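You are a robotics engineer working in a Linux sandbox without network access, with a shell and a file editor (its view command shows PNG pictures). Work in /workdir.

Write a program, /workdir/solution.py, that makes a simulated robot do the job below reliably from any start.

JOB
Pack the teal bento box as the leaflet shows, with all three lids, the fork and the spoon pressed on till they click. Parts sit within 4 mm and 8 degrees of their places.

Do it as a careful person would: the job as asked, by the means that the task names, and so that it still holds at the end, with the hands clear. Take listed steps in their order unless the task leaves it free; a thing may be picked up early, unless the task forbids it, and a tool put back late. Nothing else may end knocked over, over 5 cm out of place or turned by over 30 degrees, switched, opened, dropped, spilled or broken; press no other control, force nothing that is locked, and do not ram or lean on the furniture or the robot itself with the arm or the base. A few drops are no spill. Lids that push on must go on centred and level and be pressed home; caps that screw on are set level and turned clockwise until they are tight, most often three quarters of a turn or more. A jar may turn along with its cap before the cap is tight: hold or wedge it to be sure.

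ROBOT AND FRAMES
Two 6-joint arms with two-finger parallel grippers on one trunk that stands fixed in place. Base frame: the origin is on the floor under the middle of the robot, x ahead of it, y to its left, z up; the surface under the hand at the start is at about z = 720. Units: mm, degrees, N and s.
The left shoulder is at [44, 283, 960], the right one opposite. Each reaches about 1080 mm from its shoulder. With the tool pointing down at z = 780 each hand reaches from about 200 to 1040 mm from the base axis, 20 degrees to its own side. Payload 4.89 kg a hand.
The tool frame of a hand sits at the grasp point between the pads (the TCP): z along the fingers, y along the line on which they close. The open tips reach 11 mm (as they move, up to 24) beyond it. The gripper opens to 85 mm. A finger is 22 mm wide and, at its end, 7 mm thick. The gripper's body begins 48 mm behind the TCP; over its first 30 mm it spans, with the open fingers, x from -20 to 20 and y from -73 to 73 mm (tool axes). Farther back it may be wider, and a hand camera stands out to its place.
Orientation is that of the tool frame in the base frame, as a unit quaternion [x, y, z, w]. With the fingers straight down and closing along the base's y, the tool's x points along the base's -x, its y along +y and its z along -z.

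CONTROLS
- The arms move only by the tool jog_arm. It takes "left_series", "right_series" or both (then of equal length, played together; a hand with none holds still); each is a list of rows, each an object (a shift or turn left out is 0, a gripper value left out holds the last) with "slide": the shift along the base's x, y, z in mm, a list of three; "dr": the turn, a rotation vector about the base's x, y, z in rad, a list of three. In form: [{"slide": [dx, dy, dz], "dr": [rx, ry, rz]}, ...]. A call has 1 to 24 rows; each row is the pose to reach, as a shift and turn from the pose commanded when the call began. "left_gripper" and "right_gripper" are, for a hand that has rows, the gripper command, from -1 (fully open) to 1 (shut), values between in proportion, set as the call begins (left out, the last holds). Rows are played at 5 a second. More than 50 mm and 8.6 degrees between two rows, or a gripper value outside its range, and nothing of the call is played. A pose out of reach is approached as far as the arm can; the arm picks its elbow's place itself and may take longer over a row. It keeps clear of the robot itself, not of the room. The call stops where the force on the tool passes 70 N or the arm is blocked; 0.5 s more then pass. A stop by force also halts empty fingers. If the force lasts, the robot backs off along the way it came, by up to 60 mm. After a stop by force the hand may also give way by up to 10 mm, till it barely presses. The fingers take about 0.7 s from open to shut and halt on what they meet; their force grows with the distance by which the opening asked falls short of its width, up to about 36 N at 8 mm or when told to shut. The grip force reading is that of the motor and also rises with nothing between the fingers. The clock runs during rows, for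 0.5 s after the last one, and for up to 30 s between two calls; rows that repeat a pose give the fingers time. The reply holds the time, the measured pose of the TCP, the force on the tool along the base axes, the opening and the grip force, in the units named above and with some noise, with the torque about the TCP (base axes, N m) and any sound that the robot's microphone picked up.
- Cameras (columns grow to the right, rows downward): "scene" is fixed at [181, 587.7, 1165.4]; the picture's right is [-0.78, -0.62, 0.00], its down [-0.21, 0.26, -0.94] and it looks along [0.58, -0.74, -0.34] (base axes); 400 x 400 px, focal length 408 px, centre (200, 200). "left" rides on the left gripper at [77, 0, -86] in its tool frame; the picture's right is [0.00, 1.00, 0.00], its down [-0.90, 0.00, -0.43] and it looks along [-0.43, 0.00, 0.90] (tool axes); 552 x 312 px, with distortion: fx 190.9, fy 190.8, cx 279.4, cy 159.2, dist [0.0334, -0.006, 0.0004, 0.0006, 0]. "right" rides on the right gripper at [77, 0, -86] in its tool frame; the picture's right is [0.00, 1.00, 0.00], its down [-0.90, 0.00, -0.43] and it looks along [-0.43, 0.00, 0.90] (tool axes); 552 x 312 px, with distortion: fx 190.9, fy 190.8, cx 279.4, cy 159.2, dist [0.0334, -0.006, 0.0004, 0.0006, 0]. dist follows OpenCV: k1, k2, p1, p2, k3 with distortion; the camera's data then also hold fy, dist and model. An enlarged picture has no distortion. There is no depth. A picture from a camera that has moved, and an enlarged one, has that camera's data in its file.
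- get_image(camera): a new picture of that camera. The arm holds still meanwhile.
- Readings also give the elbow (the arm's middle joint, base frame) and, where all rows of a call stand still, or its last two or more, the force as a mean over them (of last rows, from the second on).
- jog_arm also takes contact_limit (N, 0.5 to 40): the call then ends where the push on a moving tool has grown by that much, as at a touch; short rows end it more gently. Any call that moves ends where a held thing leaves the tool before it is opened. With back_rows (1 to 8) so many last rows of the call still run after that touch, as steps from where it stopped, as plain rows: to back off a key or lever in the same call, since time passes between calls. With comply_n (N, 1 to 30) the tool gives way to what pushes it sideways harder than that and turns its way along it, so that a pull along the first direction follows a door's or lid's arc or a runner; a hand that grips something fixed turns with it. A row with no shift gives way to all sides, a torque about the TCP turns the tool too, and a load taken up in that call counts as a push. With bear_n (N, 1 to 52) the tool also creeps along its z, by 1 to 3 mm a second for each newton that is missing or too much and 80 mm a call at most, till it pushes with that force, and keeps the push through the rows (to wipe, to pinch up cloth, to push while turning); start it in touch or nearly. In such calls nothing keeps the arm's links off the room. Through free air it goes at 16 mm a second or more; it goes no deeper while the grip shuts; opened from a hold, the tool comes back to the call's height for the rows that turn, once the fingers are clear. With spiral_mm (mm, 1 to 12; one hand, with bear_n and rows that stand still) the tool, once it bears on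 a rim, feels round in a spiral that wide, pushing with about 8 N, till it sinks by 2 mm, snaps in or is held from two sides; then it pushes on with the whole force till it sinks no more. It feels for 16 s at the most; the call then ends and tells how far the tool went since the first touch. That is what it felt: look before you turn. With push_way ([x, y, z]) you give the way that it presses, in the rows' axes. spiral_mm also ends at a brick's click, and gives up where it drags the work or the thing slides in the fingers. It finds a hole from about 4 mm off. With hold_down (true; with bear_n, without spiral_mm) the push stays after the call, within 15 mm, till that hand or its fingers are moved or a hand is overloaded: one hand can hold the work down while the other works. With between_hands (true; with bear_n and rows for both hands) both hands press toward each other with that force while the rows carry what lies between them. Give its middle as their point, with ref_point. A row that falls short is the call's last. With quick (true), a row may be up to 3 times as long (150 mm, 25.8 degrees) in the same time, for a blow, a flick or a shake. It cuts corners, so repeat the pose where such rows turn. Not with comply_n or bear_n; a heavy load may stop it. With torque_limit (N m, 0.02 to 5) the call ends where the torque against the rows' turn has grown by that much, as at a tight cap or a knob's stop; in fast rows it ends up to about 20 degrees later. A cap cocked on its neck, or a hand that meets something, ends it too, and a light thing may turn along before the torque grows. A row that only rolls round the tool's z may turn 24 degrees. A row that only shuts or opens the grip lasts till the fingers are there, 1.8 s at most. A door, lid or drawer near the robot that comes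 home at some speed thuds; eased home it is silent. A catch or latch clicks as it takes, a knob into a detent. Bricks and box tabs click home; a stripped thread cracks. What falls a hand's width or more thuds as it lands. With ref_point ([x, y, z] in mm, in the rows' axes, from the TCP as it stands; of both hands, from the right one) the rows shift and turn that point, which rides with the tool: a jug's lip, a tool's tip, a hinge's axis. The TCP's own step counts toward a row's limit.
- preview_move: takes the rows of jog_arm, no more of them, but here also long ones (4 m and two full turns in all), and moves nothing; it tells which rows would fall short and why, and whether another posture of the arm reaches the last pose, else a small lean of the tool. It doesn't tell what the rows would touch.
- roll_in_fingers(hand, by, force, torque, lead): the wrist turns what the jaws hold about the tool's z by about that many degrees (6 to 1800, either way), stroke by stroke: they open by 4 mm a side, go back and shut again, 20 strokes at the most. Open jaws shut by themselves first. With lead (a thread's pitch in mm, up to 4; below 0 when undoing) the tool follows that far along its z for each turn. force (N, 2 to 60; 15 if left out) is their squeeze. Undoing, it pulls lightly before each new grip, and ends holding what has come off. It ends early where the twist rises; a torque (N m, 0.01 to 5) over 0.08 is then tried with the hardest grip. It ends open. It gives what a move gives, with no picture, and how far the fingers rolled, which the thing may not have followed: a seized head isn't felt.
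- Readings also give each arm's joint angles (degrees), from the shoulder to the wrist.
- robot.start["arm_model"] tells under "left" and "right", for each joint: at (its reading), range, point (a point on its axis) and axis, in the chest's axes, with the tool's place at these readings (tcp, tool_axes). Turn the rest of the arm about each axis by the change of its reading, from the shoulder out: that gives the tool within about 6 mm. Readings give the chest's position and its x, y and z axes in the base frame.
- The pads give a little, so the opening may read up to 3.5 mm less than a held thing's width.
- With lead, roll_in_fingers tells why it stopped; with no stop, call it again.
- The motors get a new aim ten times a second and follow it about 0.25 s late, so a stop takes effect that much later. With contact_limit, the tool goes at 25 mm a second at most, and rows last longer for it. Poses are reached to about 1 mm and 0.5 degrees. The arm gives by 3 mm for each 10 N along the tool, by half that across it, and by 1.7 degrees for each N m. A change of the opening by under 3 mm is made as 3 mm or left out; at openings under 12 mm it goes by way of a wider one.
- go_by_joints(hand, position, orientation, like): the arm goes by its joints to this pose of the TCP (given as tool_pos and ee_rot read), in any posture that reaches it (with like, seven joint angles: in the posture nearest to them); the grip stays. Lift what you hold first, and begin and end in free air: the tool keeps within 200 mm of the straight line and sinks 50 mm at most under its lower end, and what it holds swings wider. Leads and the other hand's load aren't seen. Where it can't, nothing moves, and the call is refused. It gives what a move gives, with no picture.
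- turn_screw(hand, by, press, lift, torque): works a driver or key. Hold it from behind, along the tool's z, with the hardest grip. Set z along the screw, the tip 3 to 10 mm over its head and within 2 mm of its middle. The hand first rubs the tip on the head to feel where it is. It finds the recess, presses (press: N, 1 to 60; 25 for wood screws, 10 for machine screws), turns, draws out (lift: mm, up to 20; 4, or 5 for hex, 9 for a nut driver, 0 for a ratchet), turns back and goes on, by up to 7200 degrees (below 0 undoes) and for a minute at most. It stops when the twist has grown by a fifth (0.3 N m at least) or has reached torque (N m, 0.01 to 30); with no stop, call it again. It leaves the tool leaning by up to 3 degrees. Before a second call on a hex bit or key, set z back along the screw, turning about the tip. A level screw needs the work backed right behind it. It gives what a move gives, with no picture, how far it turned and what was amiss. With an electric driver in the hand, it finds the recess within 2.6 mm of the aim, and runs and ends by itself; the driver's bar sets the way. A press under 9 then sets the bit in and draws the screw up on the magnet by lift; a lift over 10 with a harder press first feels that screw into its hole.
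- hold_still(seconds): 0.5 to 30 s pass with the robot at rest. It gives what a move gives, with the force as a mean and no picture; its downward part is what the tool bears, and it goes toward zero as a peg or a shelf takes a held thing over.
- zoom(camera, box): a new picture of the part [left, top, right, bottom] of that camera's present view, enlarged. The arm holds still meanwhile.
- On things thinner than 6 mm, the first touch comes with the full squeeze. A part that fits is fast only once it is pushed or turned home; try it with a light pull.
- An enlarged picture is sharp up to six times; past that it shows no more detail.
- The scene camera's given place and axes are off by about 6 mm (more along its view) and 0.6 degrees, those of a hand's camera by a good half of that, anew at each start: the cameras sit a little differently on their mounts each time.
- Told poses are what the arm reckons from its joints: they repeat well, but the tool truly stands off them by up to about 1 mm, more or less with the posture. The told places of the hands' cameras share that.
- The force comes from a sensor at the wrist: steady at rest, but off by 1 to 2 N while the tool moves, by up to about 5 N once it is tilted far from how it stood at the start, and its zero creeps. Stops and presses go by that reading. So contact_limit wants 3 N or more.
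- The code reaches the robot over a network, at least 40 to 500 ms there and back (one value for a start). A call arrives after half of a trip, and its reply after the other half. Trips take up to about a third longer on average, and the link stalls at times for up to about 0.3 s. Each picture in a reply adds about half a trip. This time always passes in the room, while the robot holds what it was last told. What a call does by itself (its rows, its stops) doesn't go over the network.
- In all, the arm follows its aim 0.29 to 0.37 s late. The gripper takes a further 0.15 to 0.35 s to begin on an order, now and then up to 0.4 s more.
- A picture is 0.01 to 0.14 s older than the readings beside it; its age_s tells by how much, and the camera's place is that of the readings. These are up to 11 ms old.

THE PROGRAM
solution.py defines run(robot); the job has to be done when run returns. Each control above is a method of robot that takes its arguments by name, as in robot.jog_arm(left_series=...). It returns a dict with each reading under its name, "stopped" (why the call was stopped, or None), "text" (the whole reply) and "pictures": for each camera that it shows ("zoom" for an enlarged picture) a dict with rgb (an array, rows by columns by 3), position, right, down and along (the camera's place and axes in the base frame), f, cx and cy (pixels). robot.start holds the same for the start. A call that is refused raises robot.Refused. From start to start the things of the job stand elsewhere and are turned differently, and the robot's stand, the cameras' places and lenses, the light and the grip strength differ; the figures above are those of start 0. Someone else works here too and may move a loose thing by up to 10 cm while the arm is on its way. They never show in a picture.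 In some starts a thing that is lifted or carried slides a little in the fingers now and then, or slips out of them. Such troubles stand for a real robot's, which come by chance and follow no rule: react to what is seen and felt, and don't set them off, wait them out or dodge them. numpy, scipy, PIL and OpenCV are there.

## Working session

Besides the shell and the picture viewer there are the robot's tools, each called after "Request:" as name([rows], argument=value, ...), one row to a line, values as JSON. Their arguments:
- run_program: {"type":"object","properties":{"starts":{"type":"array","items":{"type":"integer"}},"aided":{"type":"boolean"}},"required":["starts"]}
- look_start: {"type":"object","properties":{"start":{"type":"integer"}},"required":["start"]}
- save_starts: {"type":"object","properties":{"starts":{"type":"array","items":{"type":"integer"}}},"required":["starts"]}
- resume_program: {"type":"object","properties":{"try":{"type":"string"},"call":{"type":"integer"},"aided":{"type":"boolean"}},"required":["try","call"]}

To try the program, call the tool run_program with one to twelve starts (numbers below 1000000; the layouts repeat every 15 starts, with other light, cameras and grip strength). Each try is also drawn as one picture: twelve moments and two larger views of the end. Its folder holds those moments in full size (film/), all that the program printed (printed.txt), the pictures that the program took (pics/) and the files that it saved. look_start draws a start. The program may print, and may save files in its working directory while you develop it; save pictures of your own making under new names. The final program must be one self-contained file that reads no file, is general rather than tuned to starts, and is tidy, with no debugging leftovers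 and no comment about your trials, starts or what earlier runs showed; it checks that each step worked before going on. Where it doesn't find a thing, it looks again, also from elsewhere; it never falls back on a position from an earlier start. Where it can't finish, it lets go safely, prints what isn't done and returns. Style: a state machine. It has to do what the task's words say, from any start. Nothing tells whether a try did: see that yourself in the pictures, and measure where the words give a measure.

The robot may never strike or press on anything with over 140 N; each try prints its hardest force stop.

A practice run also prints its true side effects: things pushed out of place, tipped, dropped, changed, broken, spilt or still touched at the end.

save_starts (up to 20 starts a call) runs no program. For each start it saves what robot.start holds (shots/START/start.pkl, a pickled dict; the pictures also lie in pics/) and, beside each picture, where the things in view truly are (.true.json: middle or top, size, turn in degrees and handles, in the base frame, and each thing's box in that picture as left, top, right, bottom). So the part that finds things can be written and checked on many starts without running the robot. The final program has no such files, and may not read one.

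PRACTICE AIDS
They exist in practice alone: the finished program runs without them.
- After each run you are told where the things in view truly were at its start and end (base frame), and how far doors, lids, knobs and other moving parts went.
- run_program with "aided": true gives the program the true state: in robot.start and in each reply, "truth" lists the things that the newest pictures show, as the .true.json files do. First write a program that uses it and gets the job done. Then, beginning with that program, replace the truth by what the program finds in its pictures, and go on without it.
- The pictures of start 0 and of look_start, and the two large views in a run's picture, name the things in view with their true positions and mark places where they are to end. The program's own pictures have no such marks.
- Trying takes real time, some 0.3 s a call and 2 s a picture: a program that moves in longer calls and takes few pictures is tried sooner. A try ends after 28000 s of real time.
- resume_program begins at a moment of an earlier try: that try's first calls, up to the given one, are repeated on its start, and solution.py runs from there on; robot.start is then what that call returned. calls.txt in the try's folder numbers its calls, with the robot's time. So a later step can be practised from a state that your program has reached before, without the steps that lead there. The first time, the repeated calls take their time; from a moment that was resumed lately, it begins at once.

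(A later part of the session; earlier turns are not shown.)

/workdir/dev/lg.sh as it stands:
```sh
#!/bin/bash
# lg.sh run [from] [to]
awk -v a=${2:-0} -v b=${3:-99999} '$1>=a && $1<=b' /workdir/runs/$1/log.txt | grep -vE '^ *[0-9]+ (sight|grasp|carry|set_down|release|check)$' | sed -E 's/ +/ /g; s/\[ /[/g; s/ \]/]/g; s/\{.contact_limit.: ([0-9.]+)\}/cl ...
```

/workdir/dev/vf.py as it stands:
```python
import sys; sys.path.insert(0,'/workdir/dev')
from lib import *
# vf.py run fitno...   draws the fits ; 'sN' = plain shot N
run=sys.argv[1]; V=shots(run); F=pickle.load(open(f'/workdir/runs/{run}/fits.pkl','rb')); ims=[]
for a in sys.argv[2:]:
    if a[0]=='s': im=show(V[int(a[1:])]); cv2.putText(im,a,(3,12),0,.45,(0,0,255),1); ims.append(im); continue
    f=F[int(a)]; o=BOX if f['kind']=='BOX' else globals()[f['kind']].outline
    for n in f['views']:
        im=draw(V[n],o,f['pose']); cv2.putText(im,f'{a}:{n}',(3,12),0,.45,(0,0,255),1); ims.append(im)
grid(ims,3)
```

Request:
run_program(starts=[22,23,25,26,27,28,29,30,31,33,34,35], aided=true)

```text
start 22: the program ran to its end; ended at 1070 s after 540 calls; force stops 0; side effects: none; picture: runs/023_start22/film.png
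truly, at the start (base frame, mm): green box divider middle [917.0, 265.0, 747.0], turned -90.0 degrees; green box divider middle [917.0, 230.0, 747.0], turned -90.0 degrees; tofu spread pot middle [1007.0, 170.0, 743.0], turned 73.0 degrees; pepper spread pot middle [977.0, 65.0, 743.0], turned -90.0 degrees; green broccoli cup middle [877.0, 168.0, 747.0], turned 50.0 degrees; yellow carrot cup middle [899.0, 31.0, 747.0], turned -143.0 degrees; pinwheel wrap middle [746.0, 223.0, 742.0], turned -94.0 degrees; red food pick middle [698.0, 54.0, 735.0], turned 62.0 degrees; pinwheel wrap middle [786.0, 41.0, 742.0], turned -46.0 degrees; red food pick middle [692.0, -20.0, 735.0], turned -103.0 degrees; blue ice pack middle [740.0, -266.0, 738.0], turned -111.0 degrees; purple pot lid middle [782.0, 142.0, 734.0], turned -65.0 degrees; purple pot lid middle [681.0, -81.0, 731.0], turned 1.0 degrees; green bento lid middle [929.0, -410.0, 746.0], turned -90.0 degrees; orange lunch fork middle [797.0, -406.0, 741.0], turned -90.0 degrees; pink lunch spoon middle [737.0, -406.0, 741.0], turned -90.0 degrees
truly, at the end (base frame, mm): green box divider middle [898.0, -167.0, 751.0], turned -90.0 degrees; green box divider middle [897.0, -93.0, 751.0], turned -90.0 degrees; tofu spread pot middle [862.0, -205.0, 747.0], turned 132.0 degrees; pepper spread pot middle [936.0, -204.0, 747.0], turned 140.0 degrees; green broccoli cup middle [860.0, -129.0, 751.0], turned 146.0 degrees; pinwheel wrap middle [935.0, -56.0, 746.0], turned -80.0 degrees; red food pick middle [862.0, -55.0, 755.0], turned 107.0 degrees; red food pick middle [935.0, -56.0, 755.0], turned -18.0 degrees; blue ice pack middle [947.0, -131.0, 791.0], turned -90.0 degrees; purple pot lid middle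 [862.0, -205.0, 760.0], turned 83.0 degrees; purple pot lid middle [936.0, -204.0, 760.0], turned 98.0 degrees; green bento lid middle [898.0, -130.0, 789.0], turned -90.0 degrees; orange lunch fork middle [866.0, -131.0, 791.0], turned -90.0 degrees; pink lunch spoon middle [834.0, -131.0, 791.0], turned -90.0 degrees
Trouble: stopped in row 9 (right hand): the held thing left the tool; the commanded pose is now the measured one
The box is packed.

start 23: the program ran to its end; ended at 1061 s after 509 calls; force stops 0; side effects: none; picture: runs/023_start23/film.png
truly, at the start (base frame, mm): green box divider middle [817.0, 365.0, 747.0], turned -90.0 degrees; green box divider middle [817.0, 330.0, 747.0], turned -90.0 degrees; tofu spread pot middle [934.0, 250.0, 740.0], turned -5.0 degrees; pepper spread pot middle [580.0, 12.0, 740.0], turned 115.0 degrees; green broccoli cup middle [799.0, 276.0, 747.0], turned 139.0 degrees; yellow carrot cup middle [797.0, 165.0, 747.0], turned -90.0 degrees; pinwheel wrap middle [704.0, 202.0, 742.0], turned 93.0 degrees; red food pick middle [621.0, 67.0, 735.0], turned -115.0 degrees; pinwheel wrap middle [621.0, 311.0, 742.0], turned -60.0 degrees; red food pick middle [632.0, -54.0, 735.0], turned -86.0 degrees; blue ice pack middle [634.0, -115.0, 738.0], turned 169.0 degrees; purple pot lid middle [714.0, 272.0, 734.0], turned 167.0 degrees; purple pot lid middle [637.0, 125.0, 734.0], turned 90.0 degrees; green bento lid middle [829.0, -310.0, 746.0], turned -90.0 degrees; orange lunch fork middle [697.0, -306.0, 741.0], turned -90.0 degrees; pink lunch spoon middle [637.0, -306.0, 741.0], turned -90.0 degrees
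truly, at the end (base frame, mm): green box divider middle [798.0, -66.0, 751.0], turned -90.0 degrees; green box divider middle [798.0, 7.0, 751.0], turned -90.0 degrees; tofu spread pot middle [761.0, -106.0, 747.0], turned -86.0 degrees; pepper spread pot middle [835.0, -104.0, 747.0], turned 33.0 degrees; green broccoli cup middle [760.0, -29.0, 751.0], turned 118.0 degrees; yellow carrot cup middle [834.0, -31.0, 751.0], turned -126.0 degrees; pinwheel wrap middle [834.0, 45.0, 746.0], turned 49.0 degrees; red food pick middle [833.0, 46.0, 755.0], turned 172.0 degrees; pinwheel wrap middle [760.0, 45.0, 746.0], turned -16.0 degrees; red food pick middle [760.0, 45.0, 755.0], turned 106.0 degrees; blue ice pack middle [847.0, -30.0, 791.0], turned 90.0 degrees; purple pot lid middle [761.0, -106.0, 760.0], turned -170.0 degrees; purple pot lid middle [835.0, -104.0, 760.0], turned -73.0 degrees; green bento lid middle [798.0, -30.0, 789.0], turned -90.0 degrees; orange lunch fork middle [766.0, -31.0, 791.0], turned -90.0 degrees; pink lunch spoon middle [734.0, -31.0, 791.0], turned -90.0 degrees
Trouble: stopped in row 11 (left hand): the held thing left the tool; the commanded pose is now the measured one
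The box is packed.

start 25: the program ran to its end; ended at 201 s after 109 calls; force stops 0; side effects: bento divider1 is still touched; picture: runs/023_start25/film.png
truly, at the start (base frame, mm): green box divider middle [867.0, 365.0, 747.0], turned -90.0 degrees; green box divider middle [867.0, 330.0, 747.0], turned -90.0 degrees; tofu spread pot middle [969.0, 266.0, 743.0], turned -18.0 degrees; pepper spread pot middle [923.0, 178.0, 743.0], turned 37.0 degrees; green broccoli cup middle [756.0, 205.0, 747.0], turned -81.0 degrees; yellow carrot cup middle [847.0, 210.0, 747.0], turned 176.0 degrees; pinwheel wrap middle [752.0, 354.0, 742.0], turned -110.0 degrees; red food pick middle [655.0, 292.0, 735.0], turned 77.0 degrees; pinwheel wrap middle [631.0, -93.0, 739.0], turned 61.0 degrees; red food pick middle [705.0, -117.0, 735.0], turned -25.0 degrees; blue ice pack middle [834.0, -209.0, 738.0], turned 173.0 degrees; purple pot lid middle [643.0, 45.0, 734.0], turned 20.0 degrees; purple pot lid middle [647.0, 147.0, 734.0], turned 46.0 degrees; green bento lid middle [942.0, -378.0, 745.0], turned -159.0 degrees; orange lunch fork middle [747.0, -306.0, 741.0], turned -90.0 degrees; pink lunch spoon middle [687.0, -306.0, 741.0], turned -90.0 degrees
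truly, at the end (base frame, mm): green box divider middle [867.0, 365.0, 747.0], turned -90.0 degrees; green box divider middle [840.0, -68.0, 811.0], turned -90.0 degrees; tofu spread pot middle [969.0, 266.0, 743.0], turned -18.0 degrees; pepper spread pot middle [923.0, 178.0, 743.0], turned 38.0 degrees; green broccoli cup middle [756.0, 205.0, 747.0], turned -81.0 degrees; yellow carrot cup middle [847.0, 210.0, 747.0], turned 176.0 degrees; pinwheel wrap middle [752.0, 354.0, 742.0], turned -110.0 degrees; red food pick middle [654.0, 291.0, 735.0], turned 78.0 degrees; pinwheel wrap middle [631.0, -93.0, 739.0], turned 61.0 degrees; red food pick middle [707.0, -117.0, 735.0], turned -25.0 degrees; blue ice pack middle [834.0, -209.0, 738.0], turned 173.0 degrees; purple pot lid middle [643.0, 45.0, 734.0], turned 20.0 degrees; purple pot lid middle [647.0, 147.0, 734.0], turned 46.0 degrees; green bento lid middle [942.0, -378.0, 745.0], turned -159.0 degrees; orange lunch fork middle [747.0, -306.0, 741.0], turned -90.0 degrees; pink lunch spoon middle [687.0, -306.0, 741.0], turned -90.0 degrees
Trouble: the divider did not enter its seat
Trouble: the divider did not enter its seat
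Trouble: the divider did not enter its seat
Trouble: the divider did not enter its seat
Trouble: the divider did not enter its seat
Trouble: the divider did not enter its seat
Not done: right divider, left divider, pepper pot, tofu pot, pepper pot's lid, tofu pot's lid, carrot cup, broccoli cup, back wrap, front wrap, back wrap's pick, front wrap's pick, big lid, ice pack, fork, spoon

start 26: the program ran to its end; ended at 1141 s after 517 calls; force stops 0; side effects: none; picture: runs/023_start26/film.png
truly, at the start (base frame, mm): green box divider middle [917.0, 315.0, 747.0], turned -90.0 degrees; green box divider middle [917.0, 280.0, 747.0], turned -90.0 degrees; tofu spread pot middle [1004.0, 158.0, 743.0], turned 121.0 degrees; pepper spread pot middle [886.0, 100.0, 743.0], turned 19.0 degrees; green broccoli cup middle [909.0, 228.0, 747.0], turned 92.0 degrees; yellow carrot cup middle [738.0, 244.0, 747.0], turned -11.0 degrees; pinwheel wrap middle [811.0, 173.0, 742.0], turned 2.0 degrees; red food pick middle [774.0, 302.0, 735.0], turned -114.0 degrees; pinwheel wrap middle [678.0, -38.0, 738.0], turned 98.0 degrees; red food pick middle [836.0, -220.0, 735.0], turned -162.0 degrees; blue ice pack middle [723.0, -140.0, 738.0], turned 17.0 degrees; purple pot lid middle [737.0, 165.0, 734.0], turned 90.0 degrees; purple pot lid middle [747.0, 36.0, 734.0], turned -61.0 degrees; green bento lid middle [929.0, -360.0, 746.0], turned -90.0 degrees; orange lunch fork middle [797.0, -356.0, 741.0], turned -90.0 degrees; pink lunch spoon middle [737.0, -356.0, 741.0], turned -90.0 degrees
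truly, at the end (base frame, mm): green box divider middle [899.0, -118.0, 751.0], turned -90.0 degrees; green box divider middle [899.0, -44.0, 751.0], turned -90.0 degrees; tofu spread pot middle [862.0, -156.0, 747.0], turned 71.0 degrees; pepper spread pot middle [937.0, -156.0, 747.0], turned -34.0 degrees; green broccoli cup middle [861.0, -81.0, 751.0], turned 1.0 degrees; yellow carrot cup middle [935.0, -82.0, 751.0], turned 6.0 degrees; pinwheel wrap middle [935.0, -7.0, 746.0], turned 29.0 degrees; red food pick middle [934.0, -7.0, 755.0], turned 70.0 degrees; pinwheel wrap middle [863.0, -7.0, 746.0], turned 77.0 degrees; blue ice pack middle [948.0, -82.0, 791.0], turned 90.0 degrees; purple pot lid middle [937.0, -156.0, 760.0], turned 84.0 degrees; purple pot lid middle [862.0, -156.0, 760.0], turned 166.0 degrees; green bento lid middle [898.0, -81.0, 789.0], turned -90.0 degrees; orange lunch fork middle [866.0, -82.0, 791.0], turned -90.0 degrees; pink lunch spoon middle [834.0, -82.0, 791.0], turned -90.0 degrees; black sign middle [718.0, -665.0, 762.0], turned -90.0 degrees
Trouble: the divider did not enter its seat
Trouble: the divider did not enter its seat
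The box is packed.

start 27: the program ran to its end; ended at 488 s after 259 calls; force stops 0; side effects: bento wrap1 is still touched; picture: runs/023_start27/film.png
truly, at the start (base frame, mm): green box divider middle [817.0, 365.0, 747.0], turned -90.0 degrees; green box divider middle [817.0, 330.0, 747.0], turned -90.0 degrees; tofu spread pot middle [910.0, 241.0, 743.0], turned 163.0 degrees; pepper spread pot middle [877.0, 165.0, 743.0], turned -90.0 degrees; green broccoli cup middle [837.0, 266.0, 747.0], turned -8.0 degrees; yellow carrot cup middle [728.0, 152.0, 747.0], turned -179.0 degrees; pinwheel wrap middle [708.0, 274.0, 742.0], turned 127.0 degrees; red food pick middle [782.0, 190.0, 735.0], turned 89.0 degrees; pinwheel wrap middle [598.0, 24.0, 742.0], turned 26.0 degrees; red food pick middle [696.0, -130.0, 735.0], turned -179.0 degrees; blue ice pack middle [605.0, -126.0, 738.0], turned 82.0 degrees; purple pot lid middle [666.0, 371.0, 734.0], turned 32.0 degrees; purple pot lid middle [590.0, 135.0, 734.0], turned 24.0 degrees; green bento lid middle [829.0, -310.0, 746.0], turned -90.0 degrees; orange lunch fork middle [697.0, -306.0, 741.0], turned -90.0 degrees; pink lunch spoon middle [637.0, -306.0, 741.0], turned -90.0 degrees
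truly, at the end (base frame, mm): green box divider middle [798.0, 7.0, 751.0], turned -90.0 degrees; green box divider middle [796.0, -67.0, 751.0], turned -90.0 degrees; tofu spread pot middle [761.0, -105.0, 747.0], turned -145.0 degrees; pepper spread pot middle [835.0, -105.0, 747.0], turned -134.0 degrees; green broccoli cup middle [759.0, -30.0, 751.0], turned 51.0 degrees; yellow carrot cup middle [834.0, -29.0, 751.0], turned -166.0 degrees; pinwheel wrap middle [708.0, 274.0, 742.0], turned 127.0 degrees; red food pick middle [782.0, 192.0, 735.0], turned 89.0 degrees; pinwheel wrap middle [780.0, 71.0, 810.0], turned -2.0 degrees; red food pick middle [694.0, -130.0, 735.0], turned -179.0 degrees; blue ice pack middle [605.0, -126.0, 738.0], turned 82.0 degrees; purple pot lid middle [761.0, -105.0, 760.0], turned 75.0 degrees; purple pot lid middle [835.0, -105.0, 760.0], turned 108.0 degrees; green bento lid middle [829.0, -310.0, 746.0], turned -90.0 degrees; orange lunch fork middle [697.0, -306.0, 741.0], turned -90.0 degrees; pink lunch spoon middle [637.0, -306.0, 741.0], turned -90.0 degrees
Trouble: the wrap met something on its way down
Trouble: the wrap met something on its way down
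Trouble: the wrap met something on its way down
Trouble: the wrap met something on its way down
Trouble: the wrap met something on its way down
Trouble: the wrap met something on its way down
Not done: back wrap, front wrap, back wrap's pick, front wrap's pick, big lid, ice pack, fork, spoon

start 28: the program ran to its end; ended at 896 s after 428 calls; force stops 0; side effects: none; picture: runs/023_start28/film.png
truly, at the start (base frame, mm): green box divider middle [817.0, 265.0, 747.0], turned -90.0 degrees; green box divider middle [817.0, 230.0, 747.0], turned -90.0 degrees; tofu spread pot middle [931.0, 179.0, 740.0], turned -85.0 degrees; pepper spread pot middle [909.0, 61.0, 743.0], turned -84.0 degrees; green broccoli cup middle [797.0, 160.0, 747.0], turned -90.0 degrees; yellow carrot cup middle [619.0, 29.0, 747.0], turned -144.0 degrees; pinwheel wrap middle [723.0, 190.0, 742.0], turned -79.0 degrees; red food pick middle [821.0, 55.0, 735.0], turned -38.0 degrees; pinwheel wrap middle [703.0, 252.0, 742.0], turned 103.0 degrees; red food pick middle [584.0, 178.0, 726.0], turned -1.0 degrees; blue ice pack middle [636.0, -212.0, 738.0], turned -46.0 degrees; purple pot lid middle [645.0, 175.0, 734.0], turned 107.0 degrees; purple pot lid middle [717.0, 43.0, 734.0], turned 162.0 degrees; green bento lid middle [822.0, -467.0, 746.0], turned 83.0 degrees; orange lunch fork middle [697.0, -406.0, 741.0], turned -90.0 degrees; pink lunch spoon middle [637.0, -406.0, 741.0], turned -90.0 degrees
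truly, at the end (base frame, mm): green box divider middle [797.0, -93.0, 751.0], turned -90.0 degrees; green box divider middle [798.0, -167.0, 751.0], turned -90.0 degrees; tofu spread pot middle [761.0, -206.0, 747.0], turned -116.0 degrees; pepper spread pot middle [835.0, -205.0, 747.0], turned -136.0 degrees; green broccoli cup middle [760.0, -130.0, 751.0], turned -30.0 degrees; yellow carrot cup middle [835.0, -129.0, 751.0], turned -119.0 degrees; pinwheel wrap middle [836.0, -55.0, 746.0], turned -86.0 degrees; red food pick middle [836.0, -55.0, 755.0], turned 74.0 degrees; pinwheel wrap middle [759.0, -54.0, 746.0], turned 55.0 degrees; red food pick middle [760.0, -55.0, 755.0], turned 168.0 degrees; blue ice pack middle [846.0, -130.0, 791.0], turned 90.0 degrees; purple pot lid middle [834.0, -206.0, 761.0], turned 125.0 degrees; purple pot lid middle [761.0, -206.0, 760.0], turned 45.0 degrees; green bento lid middle [798.0, -130.0, 789.0], turned -90.0 degrees; orange lunch fork middle [766.0, -131.0, 791.0], turned -90.0 degrees; pink lunch spoon middle [734.0, -131.0, 791.0], turned -90.0 degrees
The box is packed.

start 29: the program ran to its end; ended at 1138 s after 489 calls; force stops 0; side effects: none; picture: runs/023_start29/film.png
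truly, at the start (base frame, mm): green box divider middle [817.0, 415.0, 747.0], turned -90.0 degrees; green box divider middle [817.0, 380.0, 747.0], turned -90.0 degrees; tofu spread pot middle [939.0, 293.0, 739.0], turned -23.0 degrees; pepper spread pot middle [877.0, 215.0, 743.0], turned -90.0 degrees; green broccoli cup middle [797.0, 310.0, 747.0], turned -90.0 degrees; yellow carrot cup middle [797.0, 215.0, 747.0], turned -90.0 degrees; pinwheel wrap middle [717.0, 310.0, 742.0], turned -90.0 degrees; pinwheel wrap middle [704.0, 224.0, 742.0], turned -30.0 degrees; red food pick middle [565.0, 86.0, 726.0], turned -169.0 degrees; blue ice pack middle [604.0, -73.0, 738.0], turned -44.0 degrees; purple pot lid middle [650.0, 343.0, 734.0], turned -103.0 degrees; purple pot lid middle [615.0, 207.0, 734.0], turned 37.0 degrees; green bento lid middle [829.0, -260.0, 746.0], turned -90.0 degrees; orange lunch fork middle [697.0, -256.0, 741.0], turned -90.0 degrees; pink lunch spoon middle [637.0, -256.0, 741.0], turned -90.0 degrees; red pusher middle [692.0, 590.0, 763.0], turned -90.0 degrees
truly, at the end (base frame, mm): green box divider middle [797.0, 57.0, 751.0], turned -90.0 degrees; green box divider middle [798.0, -17.0, 751.0], turned -90.0 degrees; tofu spread pot middle [760.0, -56.0, 747.0], turned -99.0 degrees; pepper spread pot middle [836.0, -55.0, 747.0], turned -145.0 degrees; green broccoli cup middle [761.0, 19.0, 751.0], turned -22.0 degrees; yellow carrot cup middle [835.0, 19.0, 751.0], turned -29.0 degrees; pinwheel wrap middle [761.0, 95.0, 746.0], turned -144.0 degrees; red food pick middle [908.0, 40.0, 735.0], turned 165.0 degrees; pinwheel wrap middle [833.0, 95.0, 746.0], turned -77.0 degrees; red food pick middle [833.0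, 95.0, 755.0], turned -134.0 degrees; blue ice pack middle [604.0, -73.0, 738.0], turned -44.0 degrees; purple pot lid middle [760.0, -56.0, 760.0], turned 119.0 degrees; purple pot lid middle [836.0, -55.0, 760.0], turned -50.0 degrees; green bento lid middle [829.0, -260.0, 746.0], turned -90.0 degrees; orange lunch fork middle [697.0, -256.0, 741.0], turned -90.0 degrees; pink lunch spoon middle [637.0, -256.0, 741.0], turned -90.0 degrees
Trouble: the pot lid did not enter its seat
Trouble: the pot lid did not enter its seat
Trouble: the pot lid did not enter its seat
Trouble: stopped in row 7 (left hand): the held thing left the tool; the commanded pose is now the measured one
Trouble: stopped in row 9 (left hand): the held thing left the tool; the commanded pose is now the measured one
Not done: front wrap's pick, big lid, ice pack, fork, spoon

start 30: the program ran to its end; ended at 933 s after 460 calls; force stops 0; side effects: none; picture: runs/023_start30/film.png
truly, at the start (base frame, mm): green box divider middle [817.0, 215.0, 747.0], turned -90.0 degrees; green box divider middle [817.0, 180.0, 747.0], turned -90.0 degrees; tofu spread pot middle [937.0, 151.0, 739.0], turned 167.0 degrees; pepper spread pot middle [895.0, 61.0, 743.0], turned -179.0 degrees; green broccoli cup middle [699.0, 211.0, 747.0], turned -168.0 degrees; yellow carrot cup middle [817.0, -12.0, 747.0], turned -21.0 degrees; pinwheel wrap middle [652.0, 137.0, 742.0], turned 86.0 degrees; red food pick middle [606.0, -187.0, 735.0], turned 97.0 degrees; pinwheel wrap middle [631.0, 55.0, 742.0], turned 63.0 degrees; red food pick middle [699.0, 17.0, 735.0], turned 34.0 degrees; blue ice pack middle [664.0, -265.0, 738.0], turned -104.0 degrees; purple pot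 lid middle [795.0, 101.0, 734.0], turned -39.0 degrees; purple pot lid middle [622.0, -41.0, 734.0], turned -10.0 degrees; green bento lid middle [825.0, -448.0, 746.0], turned 83.0 degrees; orange lunch fork middle [697.0, -456.0, 741.0], turned -90.0 degrees; pink lunch spoon middle [637.0, -456.0, 741.0], turned -90.0 degrees
truly, at the end (base frame, mm): green box divider middle [798.0, -143.0, 751.0], turned -90.0 degrees; green box divider middle [799.0, -216.0, 751.0], turned -90.0 degrees; tofu spread pot middle [763.0, -255.0, 747.0], turned 137.0 degrees; pepper spread pot middle [837.0, -255.0, 747.0], turned 100.0 degrees; green broccoli cup middle [761.0, -180.0, 751.0], turned -80.0 degrees; yellow carrot cup middle [835.0, -181.0, 751.0], turned -100.0 degrees; pinwheel wrap middle [834.0, -106.0, 746.0], turned 110.0 degrees; red food pick middle [759.0, -105.0, 755.0], turned 77.0 degrees; pinwheel wrap middle [760.0, -105.0, 746.0], turned 81.0 degrees; red food pick middle [833.0, -106.0, 755.0], turned 73.0 degrees; blue ice pack middle [847.0, -180.0, 791.0], turned -90.0 degrees; purple pot lid middle [763.0, -255.0, 760.0], turned -101.0 degrees; purple pot lid middle [837.0, -255.0, 760.0], turned 172.0 degrees; green bento lid middle [798.0, -180.0, 789.0], turned -90.0 degrees; orange lunch fork middle [766.0, -181.0, 791.0], turned -90.0 degrees; pink lunch spoon middle [734.0, -181.0, 791.0], turned -90.0 degrees
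The box is packed.

start 31: the program ran to its end; ended at 897 s after 448 calls; force stops 0; side effects: none; picture: runs/023_start31/film.png
truly, at the start (base frame, mm): green box divider middle [867.0, 265.0, 747.0], turned -90.0 degrees; green box divider middle [867.0, 230.0, 747.0], turned -90.0 degrees; tofu spread pot middle [986.0, 177.0, 739.0], turned 94.0 degrees; pepper spread pot middle [936.0, 46.0, 743.0], turned 36.0 degrees; green broccoli cup middle [863.0, 158.0, 747.0], turned -81.0 degrees; yellow carrot cup middle [664.0, 218.0, 747.0], turned -14.0 degrees; pinwheel wrap middle [652.0, -99.0, 742.0], turned 2.0 degrees; red food pick middle [769.0, 103.0, 735.0], turned 91.0 degrees; pinwheel wrap middle [822.0, 83.0, 742.0], turned 77.0 degrees; red food pick middle [835.0, 37.0, 735.0], turned -84.0 degrees; blue ice pack middle [674.0, -224.0, 738.0], turned 32.0 degrees; purple pot lid middle [744.0, 191.0, 734.0], turned 78.0 degrees; purple pot lid middle [650.0, 43.0, 734.0], turned 167.0 degrees; green bento lid middle [901.0, -454.0, 746.0], turned -88.0 degrees; orange lunch fork middle [747.0, -406.0, 741.0], turned -90.0 degrees; pink lunch spoon middle [687.0, -406.0, 741.0], turned -90.0 degrees
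truly, at the end (base frame, mm): green box divider middle [849.0, -92.0, 751.0], turned -90.0 degrees; green box divider middle [848.0, -166.0, 751.0], turned -90.0 degrees; tofu spread pot middle [813.0, -204.0, 747.0], turned 121.0 degrees; pepper spread pot middle [887.0, -204.0, 747.0], turned -18.0 degrees; green broccoli cup middle [811.0, -129.0, 751.0], turned -157.0 degrees; yellow carrot cup middle [885.0, -129.0, 751.0], turned -12.0 degrees; pinwheel wrap middle [885.0, -55.0, 746.0], turned 53.0 degrees; red food pick middle [885.0, -55.0, 755.0], turned 73.0 degrees; pinwheel wrap middle [811.0, -55.0, 746.0], turned 169.0 degrees; red food pick middle [811.0, -55.0, 755.0], turned 104.0 degrees; blue ice pack middle [898.0, -128.0, 791.0], turned -90.0 degrees; purple pot lid middle [813.0, -204.0, 760.0], turned -23.0 degrees; purple pot lid middle [887.0, -204.0, 760.0], turned -139.0 degrees; green bento lid middle [848.0, -129.0, 789.0], turned -90.0 degrees; orange lunch fork middle [816.0, -131.0, 791.0], turned -90.0 degrees; pink lunch spoon middle [784.0, -131.0, 791.0], turned -89.0 degrees
The box is packed.

start 33: the program ran to its end; ended at 884 s after 457 calls; force stops 0; side effects: none; picture: runs/023_start33/film.png
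truly, at the start (base frame, mm): green box divider middle [817.0, 315.0, 747.0], turned -90.0 degrees; green box divider middle [817.0, 280.0, 747.0], turned -90.0 degrees; tofu spread pot middle [935.0, 203.0, 739.0], turned 64.0 degrees; pepper spread pot middle [877.0, 115.0, 743.0], turned -90.0 degrees; green broccoli cup middle [790.0, 229.0, 747.0], turned -61.0 degrees; yellow carrot cup middle [653.0, 279.0, 747.0], turned 172.0 degrees; pinwheel wrap middle [708.0, 134.0, 742.0], turned 92.0 degrees; red food pick middle [817.0, 121.0, 735.0], turned -127.0 degrees; pinwheel wrap middle [581.0, 254.0, 739.0], turned 21.0 degrees; red food pick middle [790.0, 61.0, 735.0], turned 173.0 degrees; blue ice pack middle [614.0, -195.0, 738.0], turned 57.0 degrees; purple pot lid middle [586.0, -45.0, 732.0], turned -91.0 degrees; purple pot lid middle [616.0, 93.0, 734.0], turned -103.0 degrees; green bento lid middle [829.0, -360.0, 746.0], turned -90.0 degrees; orange lunch fork middle [697.0, -356.0, 741.0], turned -90.0 degrees; pink lunch spoon middle [637.0, -356.0, 741.0], turned -90.0 degrees
truly, at the end (base frame, mm): green box divider middle [798.0, -43.0, 751.0], turned -90.0 degrees; green box divider middle [798.0, -117.0, 751.0], turned -90.0 degrees; tofu spread pot middle [762.0, -154.0, 747.0], turned -29.0 degrees; pepper spread pot middle [835.0, -155.0, 747.0], turned -120.0 degrees; green broccoli cup middle [760.0, -79.0, 751.0], turned -77.0 degrees; yellow carrot cup middle [834.0, -80.0, 751.0], turned 127.0 degrees; pinwheel wrap middle [761.0, -5.0, 746.0], turned 120.0 degrees; red food pick middle [835.0, -5.0, 755.0], turned 111.0 degrees; pinwheel wrap middle [835.0, -5.0, 746.0], turned -11.0 degrees; red food pick middle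 [761.0, -5.0, 755.0], turned 75.0 degrees; blue ice pack middle [847.0, -81.0, 791.0], turned 90.0 degrees; purple pot lid middle [762.0, -154.0, 760.0], turned -91.0 degrees; purple pot lid middle [835.0, -155.0, 760.0], turned 74.0 degrees; green bento lid middle [798.0, -80.0, 789.0], turned -90.0 degrees; orange lunch fork middle [766.0, -81.0, 791.0], turned -90.0 degrees; pink lunch spoon middle [734.0, -81.0, 791.0], turned -90.0 degrees
Trouble: stopped in row 11 (right hand): the held thing left the tool; the commanded pose is now the measured one
The box is packed.

start 34: the program ran to its end; ended at 911 s after 457 calls; force stops 0; side effects: none; picture: runs/023_start34/film.png
truly, at the start (base frame, mm): green box divider middle [867.0, 365.0, 747.0], turned -90.0 degrees; green box divider middle [867.0, 330.0, 747.0], turned -90.0 degrees; tofu spread pot middle [741.0, 289.0, 743.0], turned -5.0 degrees; pepper spread pot middle [944.0, 221.0, 743.0], turned 32.0 degrees; green broccoli cup middle [860.0, 250.0, 747.0], turned 16.0 degrees; yellow carrot cup middle [847.0, 165.0, 747.0], turned -90.0 degrees; pinwheel wrap middle [652.0, 268.0, 742.0], turned -55.0 degrees; red food pick middle [729.0, 54.0, 735.0], turned 175.0 degrees; pinwheel wrap middle [777.0, 141.0, 742.0], turned -127.0 degrees; red food pick middle [647.0, -156.0, 735.0], turned -92.0 degrees; blue ice pack middle [627.0, -31.0, 735.0], turned -95.0 degrees; purple pot lid middle [731.0, 365.0, 734.0], turned -25.0 degrees; purple pot lid middle [663.0, 113.0, 734.0], turned 123.0 degrees; green bento lid middle [879.0, -310.0, 746.0], turned -90.0 degrees; orange lunch fork middle [747.0, -306.0, 741.0], turned -90.0 degrees; pink lunch spoon middle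 [687.0, -306.0, 741.0], turned -90.0 degrees
truly, at the end (base frame, mm): green box divider middle [844.0, 7.0, 751.0], turned -89.0 degrees; green box divider middle [846.0, -67.0, 751.0], turned -89.0 degrees; tofu spread pot middle [810.0, -106.0, 747.0], turned -55.0 degrees; pepper spread pot middle [884.0, -104.0, 747.0], turned -29.0 degrees; green broccoli cup middle [808.0, -30.0, 751.0], turned -21.0 degrees; pinwheel wrap middle [882.0, 45.0, 746.0], turned -107.0 degrees; red food pick middle [808.0, 46.0, 755.0], turned 106.0 degrees; pinwheel wrap middle [808.0, 45.0, 746.0], turned -62.0 degrees; red food pick middle [883.0, 46.0, 755.0], turned -18.0 degrees; blue ice pack middle [894.0, -29.0, 790.0], turned 91.0 degrees; purple pot lid middle [810.0, -106.0, 760.0], turned -85.0 degrees; purple pot lid middle [884.0, -104.0, 760.0], turned 50.0 degrees; green bento lid middle [845.0, -30.0, 788.0], turned -89.0 degrees; orange lunch fork middle [813.0, -32.0, 790.0], turned -89.0 degrees; pink lunch spoon middle [781.0, -32.0, 790.0], turned -89.0 degrees; black sign middle [668.0, -615.0, 762.0], turned -90.0 degrees
Trouble: the divider did not enter its seat
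The box is packed.

start 35: the program ran to its end; ended at 972 s after 483 calls; force stops 0; side effects: none; picture: runs/023_start35/film.png
truly, at the start (base frame, mm): green box divider middle [917.0, 315.0, 747.0], turned -90.0 degrees; green box divider middle [917.0, 280.0, 747.0], turned -90.0 degrees; tofu spread pot middle [1016.0, 196.0, 743.0], turned 151.0 degrees; pepper spread pot middle [977.0, 115.0, 743.0], turned -90.0 degrees; green broccoli cup middle [923.0, 202.0, 747.0], turned 116.0 degrees; yellow carrot cup middle [862.0, 88.0, 747.0], turned -123.0 degrees; pinwheel wrap middle [725.0, 266.0, 742.0], turned -12.0 degrees; red food pick middle [808.0, 98.0, 735.0], turned -87.0 degrees; pinwheel wrap middle [697.0, -41.0, 742.0], turned 25.0 degrees; red food pick middle [781.0, -110.0, 735.0], turned -2.0 degrees; blue ice pack middle [716.0, -160.0, 738.0], turned 173.0 degrees; purple pot lid middle [801.0, 224.0, 734.0], turned 3.0 degrees; purple pot lid middle [759.0, 40.0, 734.0], turned 151.0 degrees; green bento lid middle [929.0, -360.0, 746.0], turned -90.0 degrees; orange lunch fork middle [797.0, -356.0, 741.0], turned -90.0 degrees; pink lunch spoon middle [737.0, -356.0, 741.0], turned -90.0 degrees
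truly, at the end (base frame, mm): green box divider middle [898.0, -43.0, 751.0], turned -90.0 degrees; green box divider middle [899.0, -117.0, 751.0], turned -90.0 degrees; tofu spread pot middle [863.0, -155.0, 747.0], turned 163.0 degrees; pepper spread pot middle [937.0, -154.0, 747.0], turned -70.0 degrees; green broccoli cup middle [861.0, -80.0, 751.0], turned 80.0 degrees; yellow carrot cup middle [935.0, -80.0, 751.0], turned -108.0 degrees; pinwheel wrap middle [862.0, -5.0, 746.0], turned -59.0 degrees; red food pick middle [934.0, -5.0, 755.0], turned 153.0 degrees; pinwheel wrap middle [934.0, -5.0, 746.0], turned 84.0 degrees; red food pick middle [862.0, -5.0, 755.0], turned 71.0 degrees; blue ice pack middle [947.0, -80.0, 790.0], turned 90.0 degrees; purple pot lid middle [863.0, -155.0, 760.0], turned 4.0 degrees; purple pot lid middle [937.0, -154.0, 760.0], turned -88.0 degrees; green bento lid middle [898.0, -80.0, 788.0], turned -90.0 degrees; orange lunch fork middle [866.0, -81.0, 790.0], turned -90.0 degrees; pink lunch spoon middle [834.0, -81.0, 790.0], turned -90.0 degrees
The box is packed.
```

```bash
cd /workdir; cp -r src dev/src_023; W=190 dev/lg.sh 023_start25 50 112; echo; W=190 dev/lg.sh 023_start27 225 260
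```

```text
 52 fit#6 measure [19, 20] m 76 76 75 77 76 *76 sh 0.76 [873.6 330.9 729.1] lean 0.0 d [2.6 -1. 0.1] rot [-0.4 -0.6 0.]
 54 l cl6 [869.9 331.6 773.1] F [1.7 0.5 0.8] w 22.4 0.0 
 55 l [870. 331.3 773.2] F [2.2 -0.9 0.3] w 2.9 30.0 
 57 fit#9 measure_held [21] m 86 86 *95 95 97 sh 0.45 [844.7 -66.7 789.7] lean 6.4 d [-2.8 0.3 0.3] rot [0.1 -6.1 -0.2]
 60 l cl6 [850.6 -68.3 817.3] F [1.7 -0.9 0.7] w 2.9 29.7 
 62 l cl8 [851.9 -68.7 811.] F [1.4 -3.8 1.2] w 3.2 29.8 row 8 : 
 62 !! Blocked('the divider did not enter its seat')
 62 recover
 64 -> carry divider
 66 fit#13 measure_held [22] m 92 *95 98 100 97 sh 0.45 [847.7 -66.9 787.] lean 0.5 d [0. -0. -1.9] rot [0. -0. 0.]
 69 l cl6 [851.5 -68.5 817.6] F [1. -0.5 0.1] w 2.9 29.5 
 71 l cl8 [851.6 -65.3 809.8] F [1.9 0.7 0.4] w 2.9 29.7 row 9 : 
 71 !! Blocked('the divider did not enter its seat')
 71 recover
 73 -> carry divider
 75 fit#17 measure_held [23] m *94 97 97 98 98 sh 0.46 [847.9 -66.5 789.3] lean 0.2 d [-0. -0. -0.] rot [0. -0. 0.]
 78 l cl6 [852.8 -67.9 818.5] F [0.9 0.2 0.5] w 2.9 30.3 
 80 l cl8 [851.8 -66.2 810.6] F [1.4 -0.4 0.7] w 2.9 29.9 row 8 : 
 80 !! Blocked('the divider did not enter its seat')
 80 recover
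 82 -> carry divider
 84 fit#23 measure_held [24] m 94 *97 97 100 94 sh 0.44 [851. -66.5 789.2] lean 0.2 d [3. -0. -0.9] rot [0. -0. 0.]
 87 l cl6 [847.6 -67.9 819.5] F [1.1 -0.3 0.5] w 2.9 29.5 
 89 l cl8 [847.8 -66.5 814.8] F [1.1 -0.5 1.] w 2.9 30.0 row 7 : 
 89 !! Blocked('the divider did not enter its seat')
 89 recover
 91 -> carry divider
 93 fit#27 measure_held [25] m *92 95 97 94 95 sh 0.45 [847. -66.9 789.5] lean 0.3 d [-0. 0. 0.] rot [-0. -0. -0.]
 96 l cl6 [847.3 -66.1 818.8] F [1.7 0.1 0.1] w 2.9 29.6 
 98 l cl8 [848.3 -65.7 813.6] F [1.5 0.2 0.8] w 2.9 29.6 row 6 : 
 98 !! Blocked('the divider did not enter its seat')
 98 recover
 100 -> carry divider
 102 fit#34 measure_held [26] m 92 92 *95 97 98 sh 0.43 [851.1 -66.3 790.5] lean 1.0 d [2.7 0.1 0.8] rot [0.1 -0.6 0.]
 105 l cl6 [846.1 -67.9 818.4] F [1.3 0. 0.2] w 2.9 30.0 
 107 l cl8 [846.1 -68.4 814.1] F [1.8 -0.5 0.8] w 2.9 30.0 row 7 : 
 107 !! Blocked('the divider did not enter its seat')
 107 recover
 109 -> put_aside divider

 225 fit#161 measure_held [65] m 83 82 82 81 *92 sh 0.59 [833.8 45.1 793.1] lean 22.8 d [0.3 -0.5 4.7] rot [-17.3 -15.4 -0.1]
 227 l cl6 [802.6 56.7 807.3] F [-0.9 -1.6 -0.7] w 39.4 0.9 left hand out of reach, approached as far as the arm can: row 3 (row 3: joint 3 at its end (1 is at the shoulder); short by 5.0 mm
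 227 !! Blocked('the wrap met something on its way down')
 227 recover
 229 -> carry wrap
 231 fit#162 measure_held [66] m *90 89 95 94 94 sh 0.59 [789.2 67.7 788.5] lean 0.2 d [-0. -0. 0.] rot [0. -0. -0.]
 233 l cl6 [803.6 55.6 804.6] F [-1.1 -0.8 -0.2] w 39.4 1.7 left hand out of reach, approached as far as the arm can: row 4 (row 4: joint 3 at its end (1 is at the shoulder); short by 7.0 mm
 233 !! Blocked('the wrap met something on its way down')
 233 recover
 235 -> carry wrap
 237 fit#167 measure_held [67] m *91 91 89 89 89 sh 0.59 [788.5 68. 788.8] lean 0.3 d [-0. 0. 0.] rot [0. -0. -0.]
 239 l cl6 [801.7 56.2 807.2] F [-0.3 -1.1 -0.5] w 39.4 1.3 left hand out of reach, approached as far as the arm can: row 3 (row 3: joint 3 at its end (1 is at the shoulder); short by 5.0 mm
 239 !! Blocked('the wrap met something on its way down')
 239 recover
 241 -> carry wrap
 243 fit#172 measure_held [68] m *89 88 86 88 88 sh 0.59 [788.8 67.6 789.3] lean 0.1 d [-0.1 0.2 -0.] rot [-0. -0. -0.]
 245 l cl6 [802.5 56.6 806.8] F [-1. -1.1 0.] w 39.4 1.1 left hand out of reach, approached as far as the arm can: row 3 (row 3: joint 3 at its end (1 is at the shoulder); short by 5.0 mm an
 245 !! Blocked('the wrap met something on its way down')
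 245 recover
 247 -> carry wrap
 249 fit#177 measure_held [69] m *89 89 86 88 88 sh 0.59 [789.4 67. 788.3] lean 0.1 d [-0. 0. -0.1] rot [-0. -0. -0.]
 251 l cl6 [803.4 56. 804.7] F [-0.7 -2.3 0.8] w 39.4 0.2 left hand out of reach, approached as far as the arm can: row 4 (row 4: joint 3 at its end (1 is at the shoulder); short by 6.0 mm a
 251 !! Blocked('the wrap met something on its way down')
 251 recover
 253 -> carry wrap
 255 fit#184 measure_held [70] m 56 79 *87 90 87 sh 0.59 [790.2 65.9 786.8] lean 3.2 d [1.1 -1.2 -2.1] rot [-2.6 -1.8 -0.]
 257 l cl6 [791. 62.2 810.3] F [-0.7 -1.6 1.5] w 39.4 1.1 left hand out of reach, approached as far as the arm can: row 3 (row 3: joint 3 at its end (1 is at the shoulder); short by 6.0 mm a
 257 !! Blocked('the wrap met something on its way down')
 257 recover
 259 -> carry wrap
```

View /workdir/runs/023_start28/film.png

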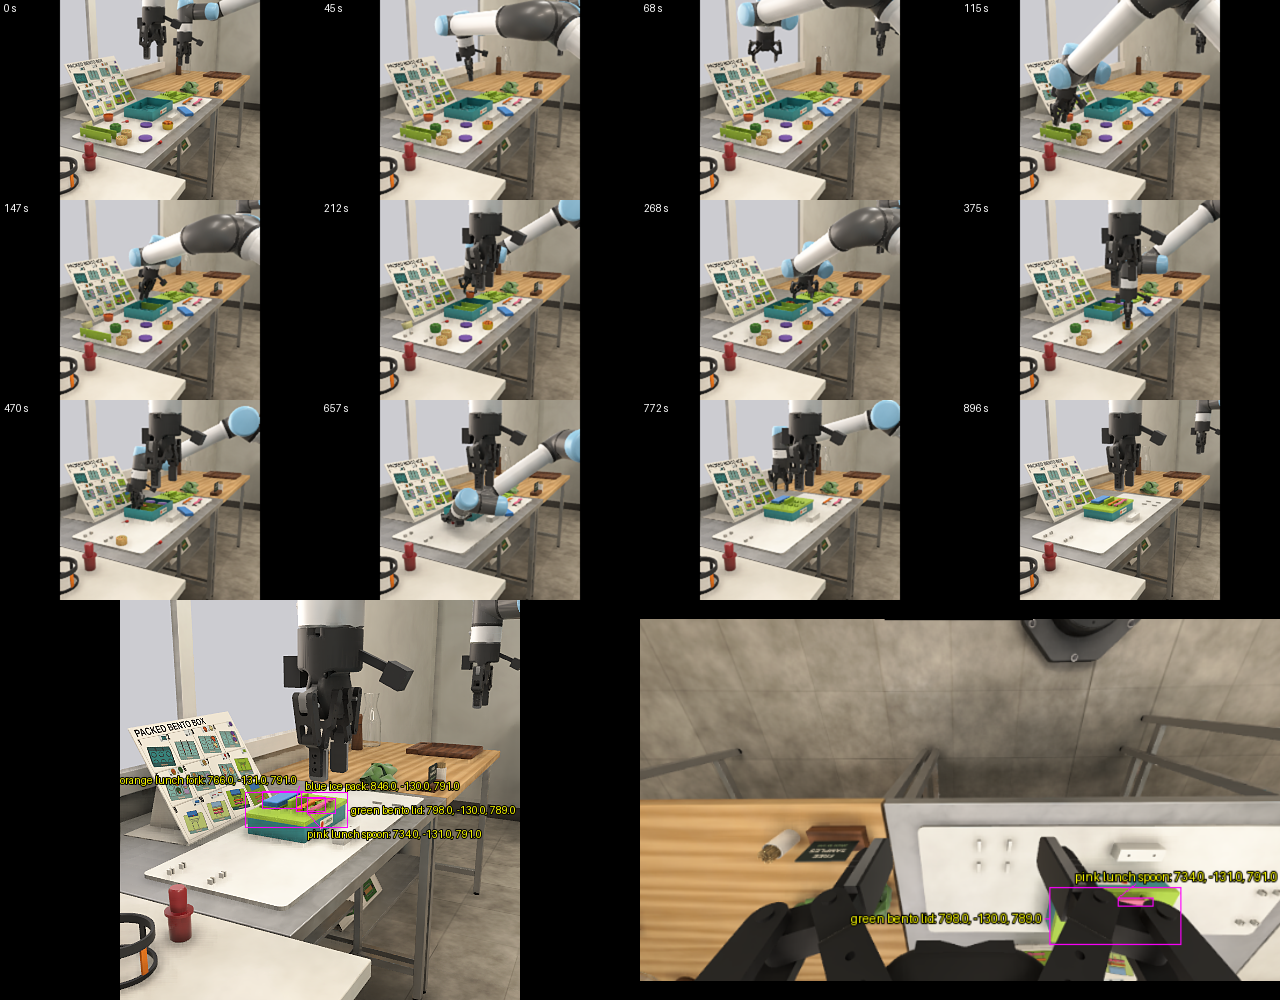

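```bash
cd /workdir; python dev/vf.py 023_start25 6 9 13 23 34; for s in 22 23 25 26 27 28 29 30 31 33 34 35; do echo "$s: $(W=200 dev/lg.sh 023_start$s 0 130 | grep -E 'fit#.* measure' | grep -E ' 729\.[0-9]\]| 7[89][0-9]\.[0-9]\]' | head -4 | sed -E 's/.*(measure[_a-z]*).* m (.*) sh [0-9.]+ \[([0-9.]+) .*d \[([-0-9.]+) .*/\1 \2 x=\3 d=\4/; s/measure_held/H/; s/measure/S/' | tr '\n' '|')"; done
```

```text
22: S 76 83 84 83 *76 69 x=916.2 d=-1.6|H 94 *100 98 100 96 x=898.2 d=1.2|H 93 *98 100 96 100 x=897.4 d=1.|S 91 91 91 90 91 *93 x=976.6 d=-0.6|
23: S 81 79 79 84 80 *80 x=816.8 d=-4.4|H *100 98 100 100 100 x=796.4 d=-0.1|S 98 98 98 98 98 *98 x=816.6 d=-2.1|H *100 100 100 100 100 x=796.5 d=-0.|
25: S 76 76 75 77 76 *76 x=873.6 d=2.6|H 86 86 *95 95 97 x=844.7 d=-2.8|H *94 97 97 98 98 x=847.9 d=-0.|H 94 *97 97 100 94 x=851. d=3.|
26: H *100 100 100 100 100 x=897. d=-0.|S 98 97 98 98 98 *96 x=917. d=-2.6|H *98 97 100 100 100 x=896.8 d=-0.1|H *98 97 100 100 97 x=896.9 d=-0.1|
27: S 81 82 83 81 81 *82 x=816.7 d=-0.9|H 63 69 *98 100 96 x=798.8 d=1.7|S 96 89 91 81 88 *95 x=816.4 d=-4.|H *96 98 100 100 100 x=797.1 d=0.|
28: H *98 96 100 100 96 x=795.8 d=0.1|H *100 100 98 98 96 x=795.9 d=-0.1|S 92 93 92 92 92 *91 x=908.5 d=-0.8|H *74 74 74 74 73 x=834.4 d=0.1|
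29: H *100 100 100 100 100 x=797.1 d=-0.1|H *98 100 100 100 100 x=797.2 d=-0.1|H *99 98 98 98 98 x=833.4 d=0.|H *93 93 92 91 91 x=760. d=-0.2|
30: S 83 94 94 95 84 *89 x=815.8 d=-1.3|H 84 89 *96 98 98 x=798.1 d=0.7|S 79 79 75 79 79 *79 x=816.4 d=0.6|H *98 98 100 98 98 x=796.6 d=0.|
31: S 93 94 95 94 93 *93 x=867. d=-2.6|H *96 98 98 98 98 x=847. d=0.1|S 83 82 76 82 83 *84 x=866.9 d=-4.5|S 95 95 95 95 95 *94 x=935.5 d=-1.8|
33: H *90 88 90 93 96 x=796.2 d=-0.|H *100 100 100 100 100 x=797. d=-0.|H *91 90 90 90 90 x=833.8 d=-0.|
34: S 79 80 83 80 81 *81 x=867.9 d=-0.8|H *96 96 100 98 100 x=846.7 d=-0.|S 80 79 76 79 80 *84 x=866.7 d=-4.5|H *92 94 94 96 96 x=847.5 d=0.|
35: S 83 93 93 93 83 *93 x=916.6 d=-2.|S 76 75 76 76 75 *77 x=916.7 d=-2.4|H *98 96 98 98 98 x=897.1 d=-0.1|S 94 95 93 93 94 *96 x=976.6 d=-1.|
```

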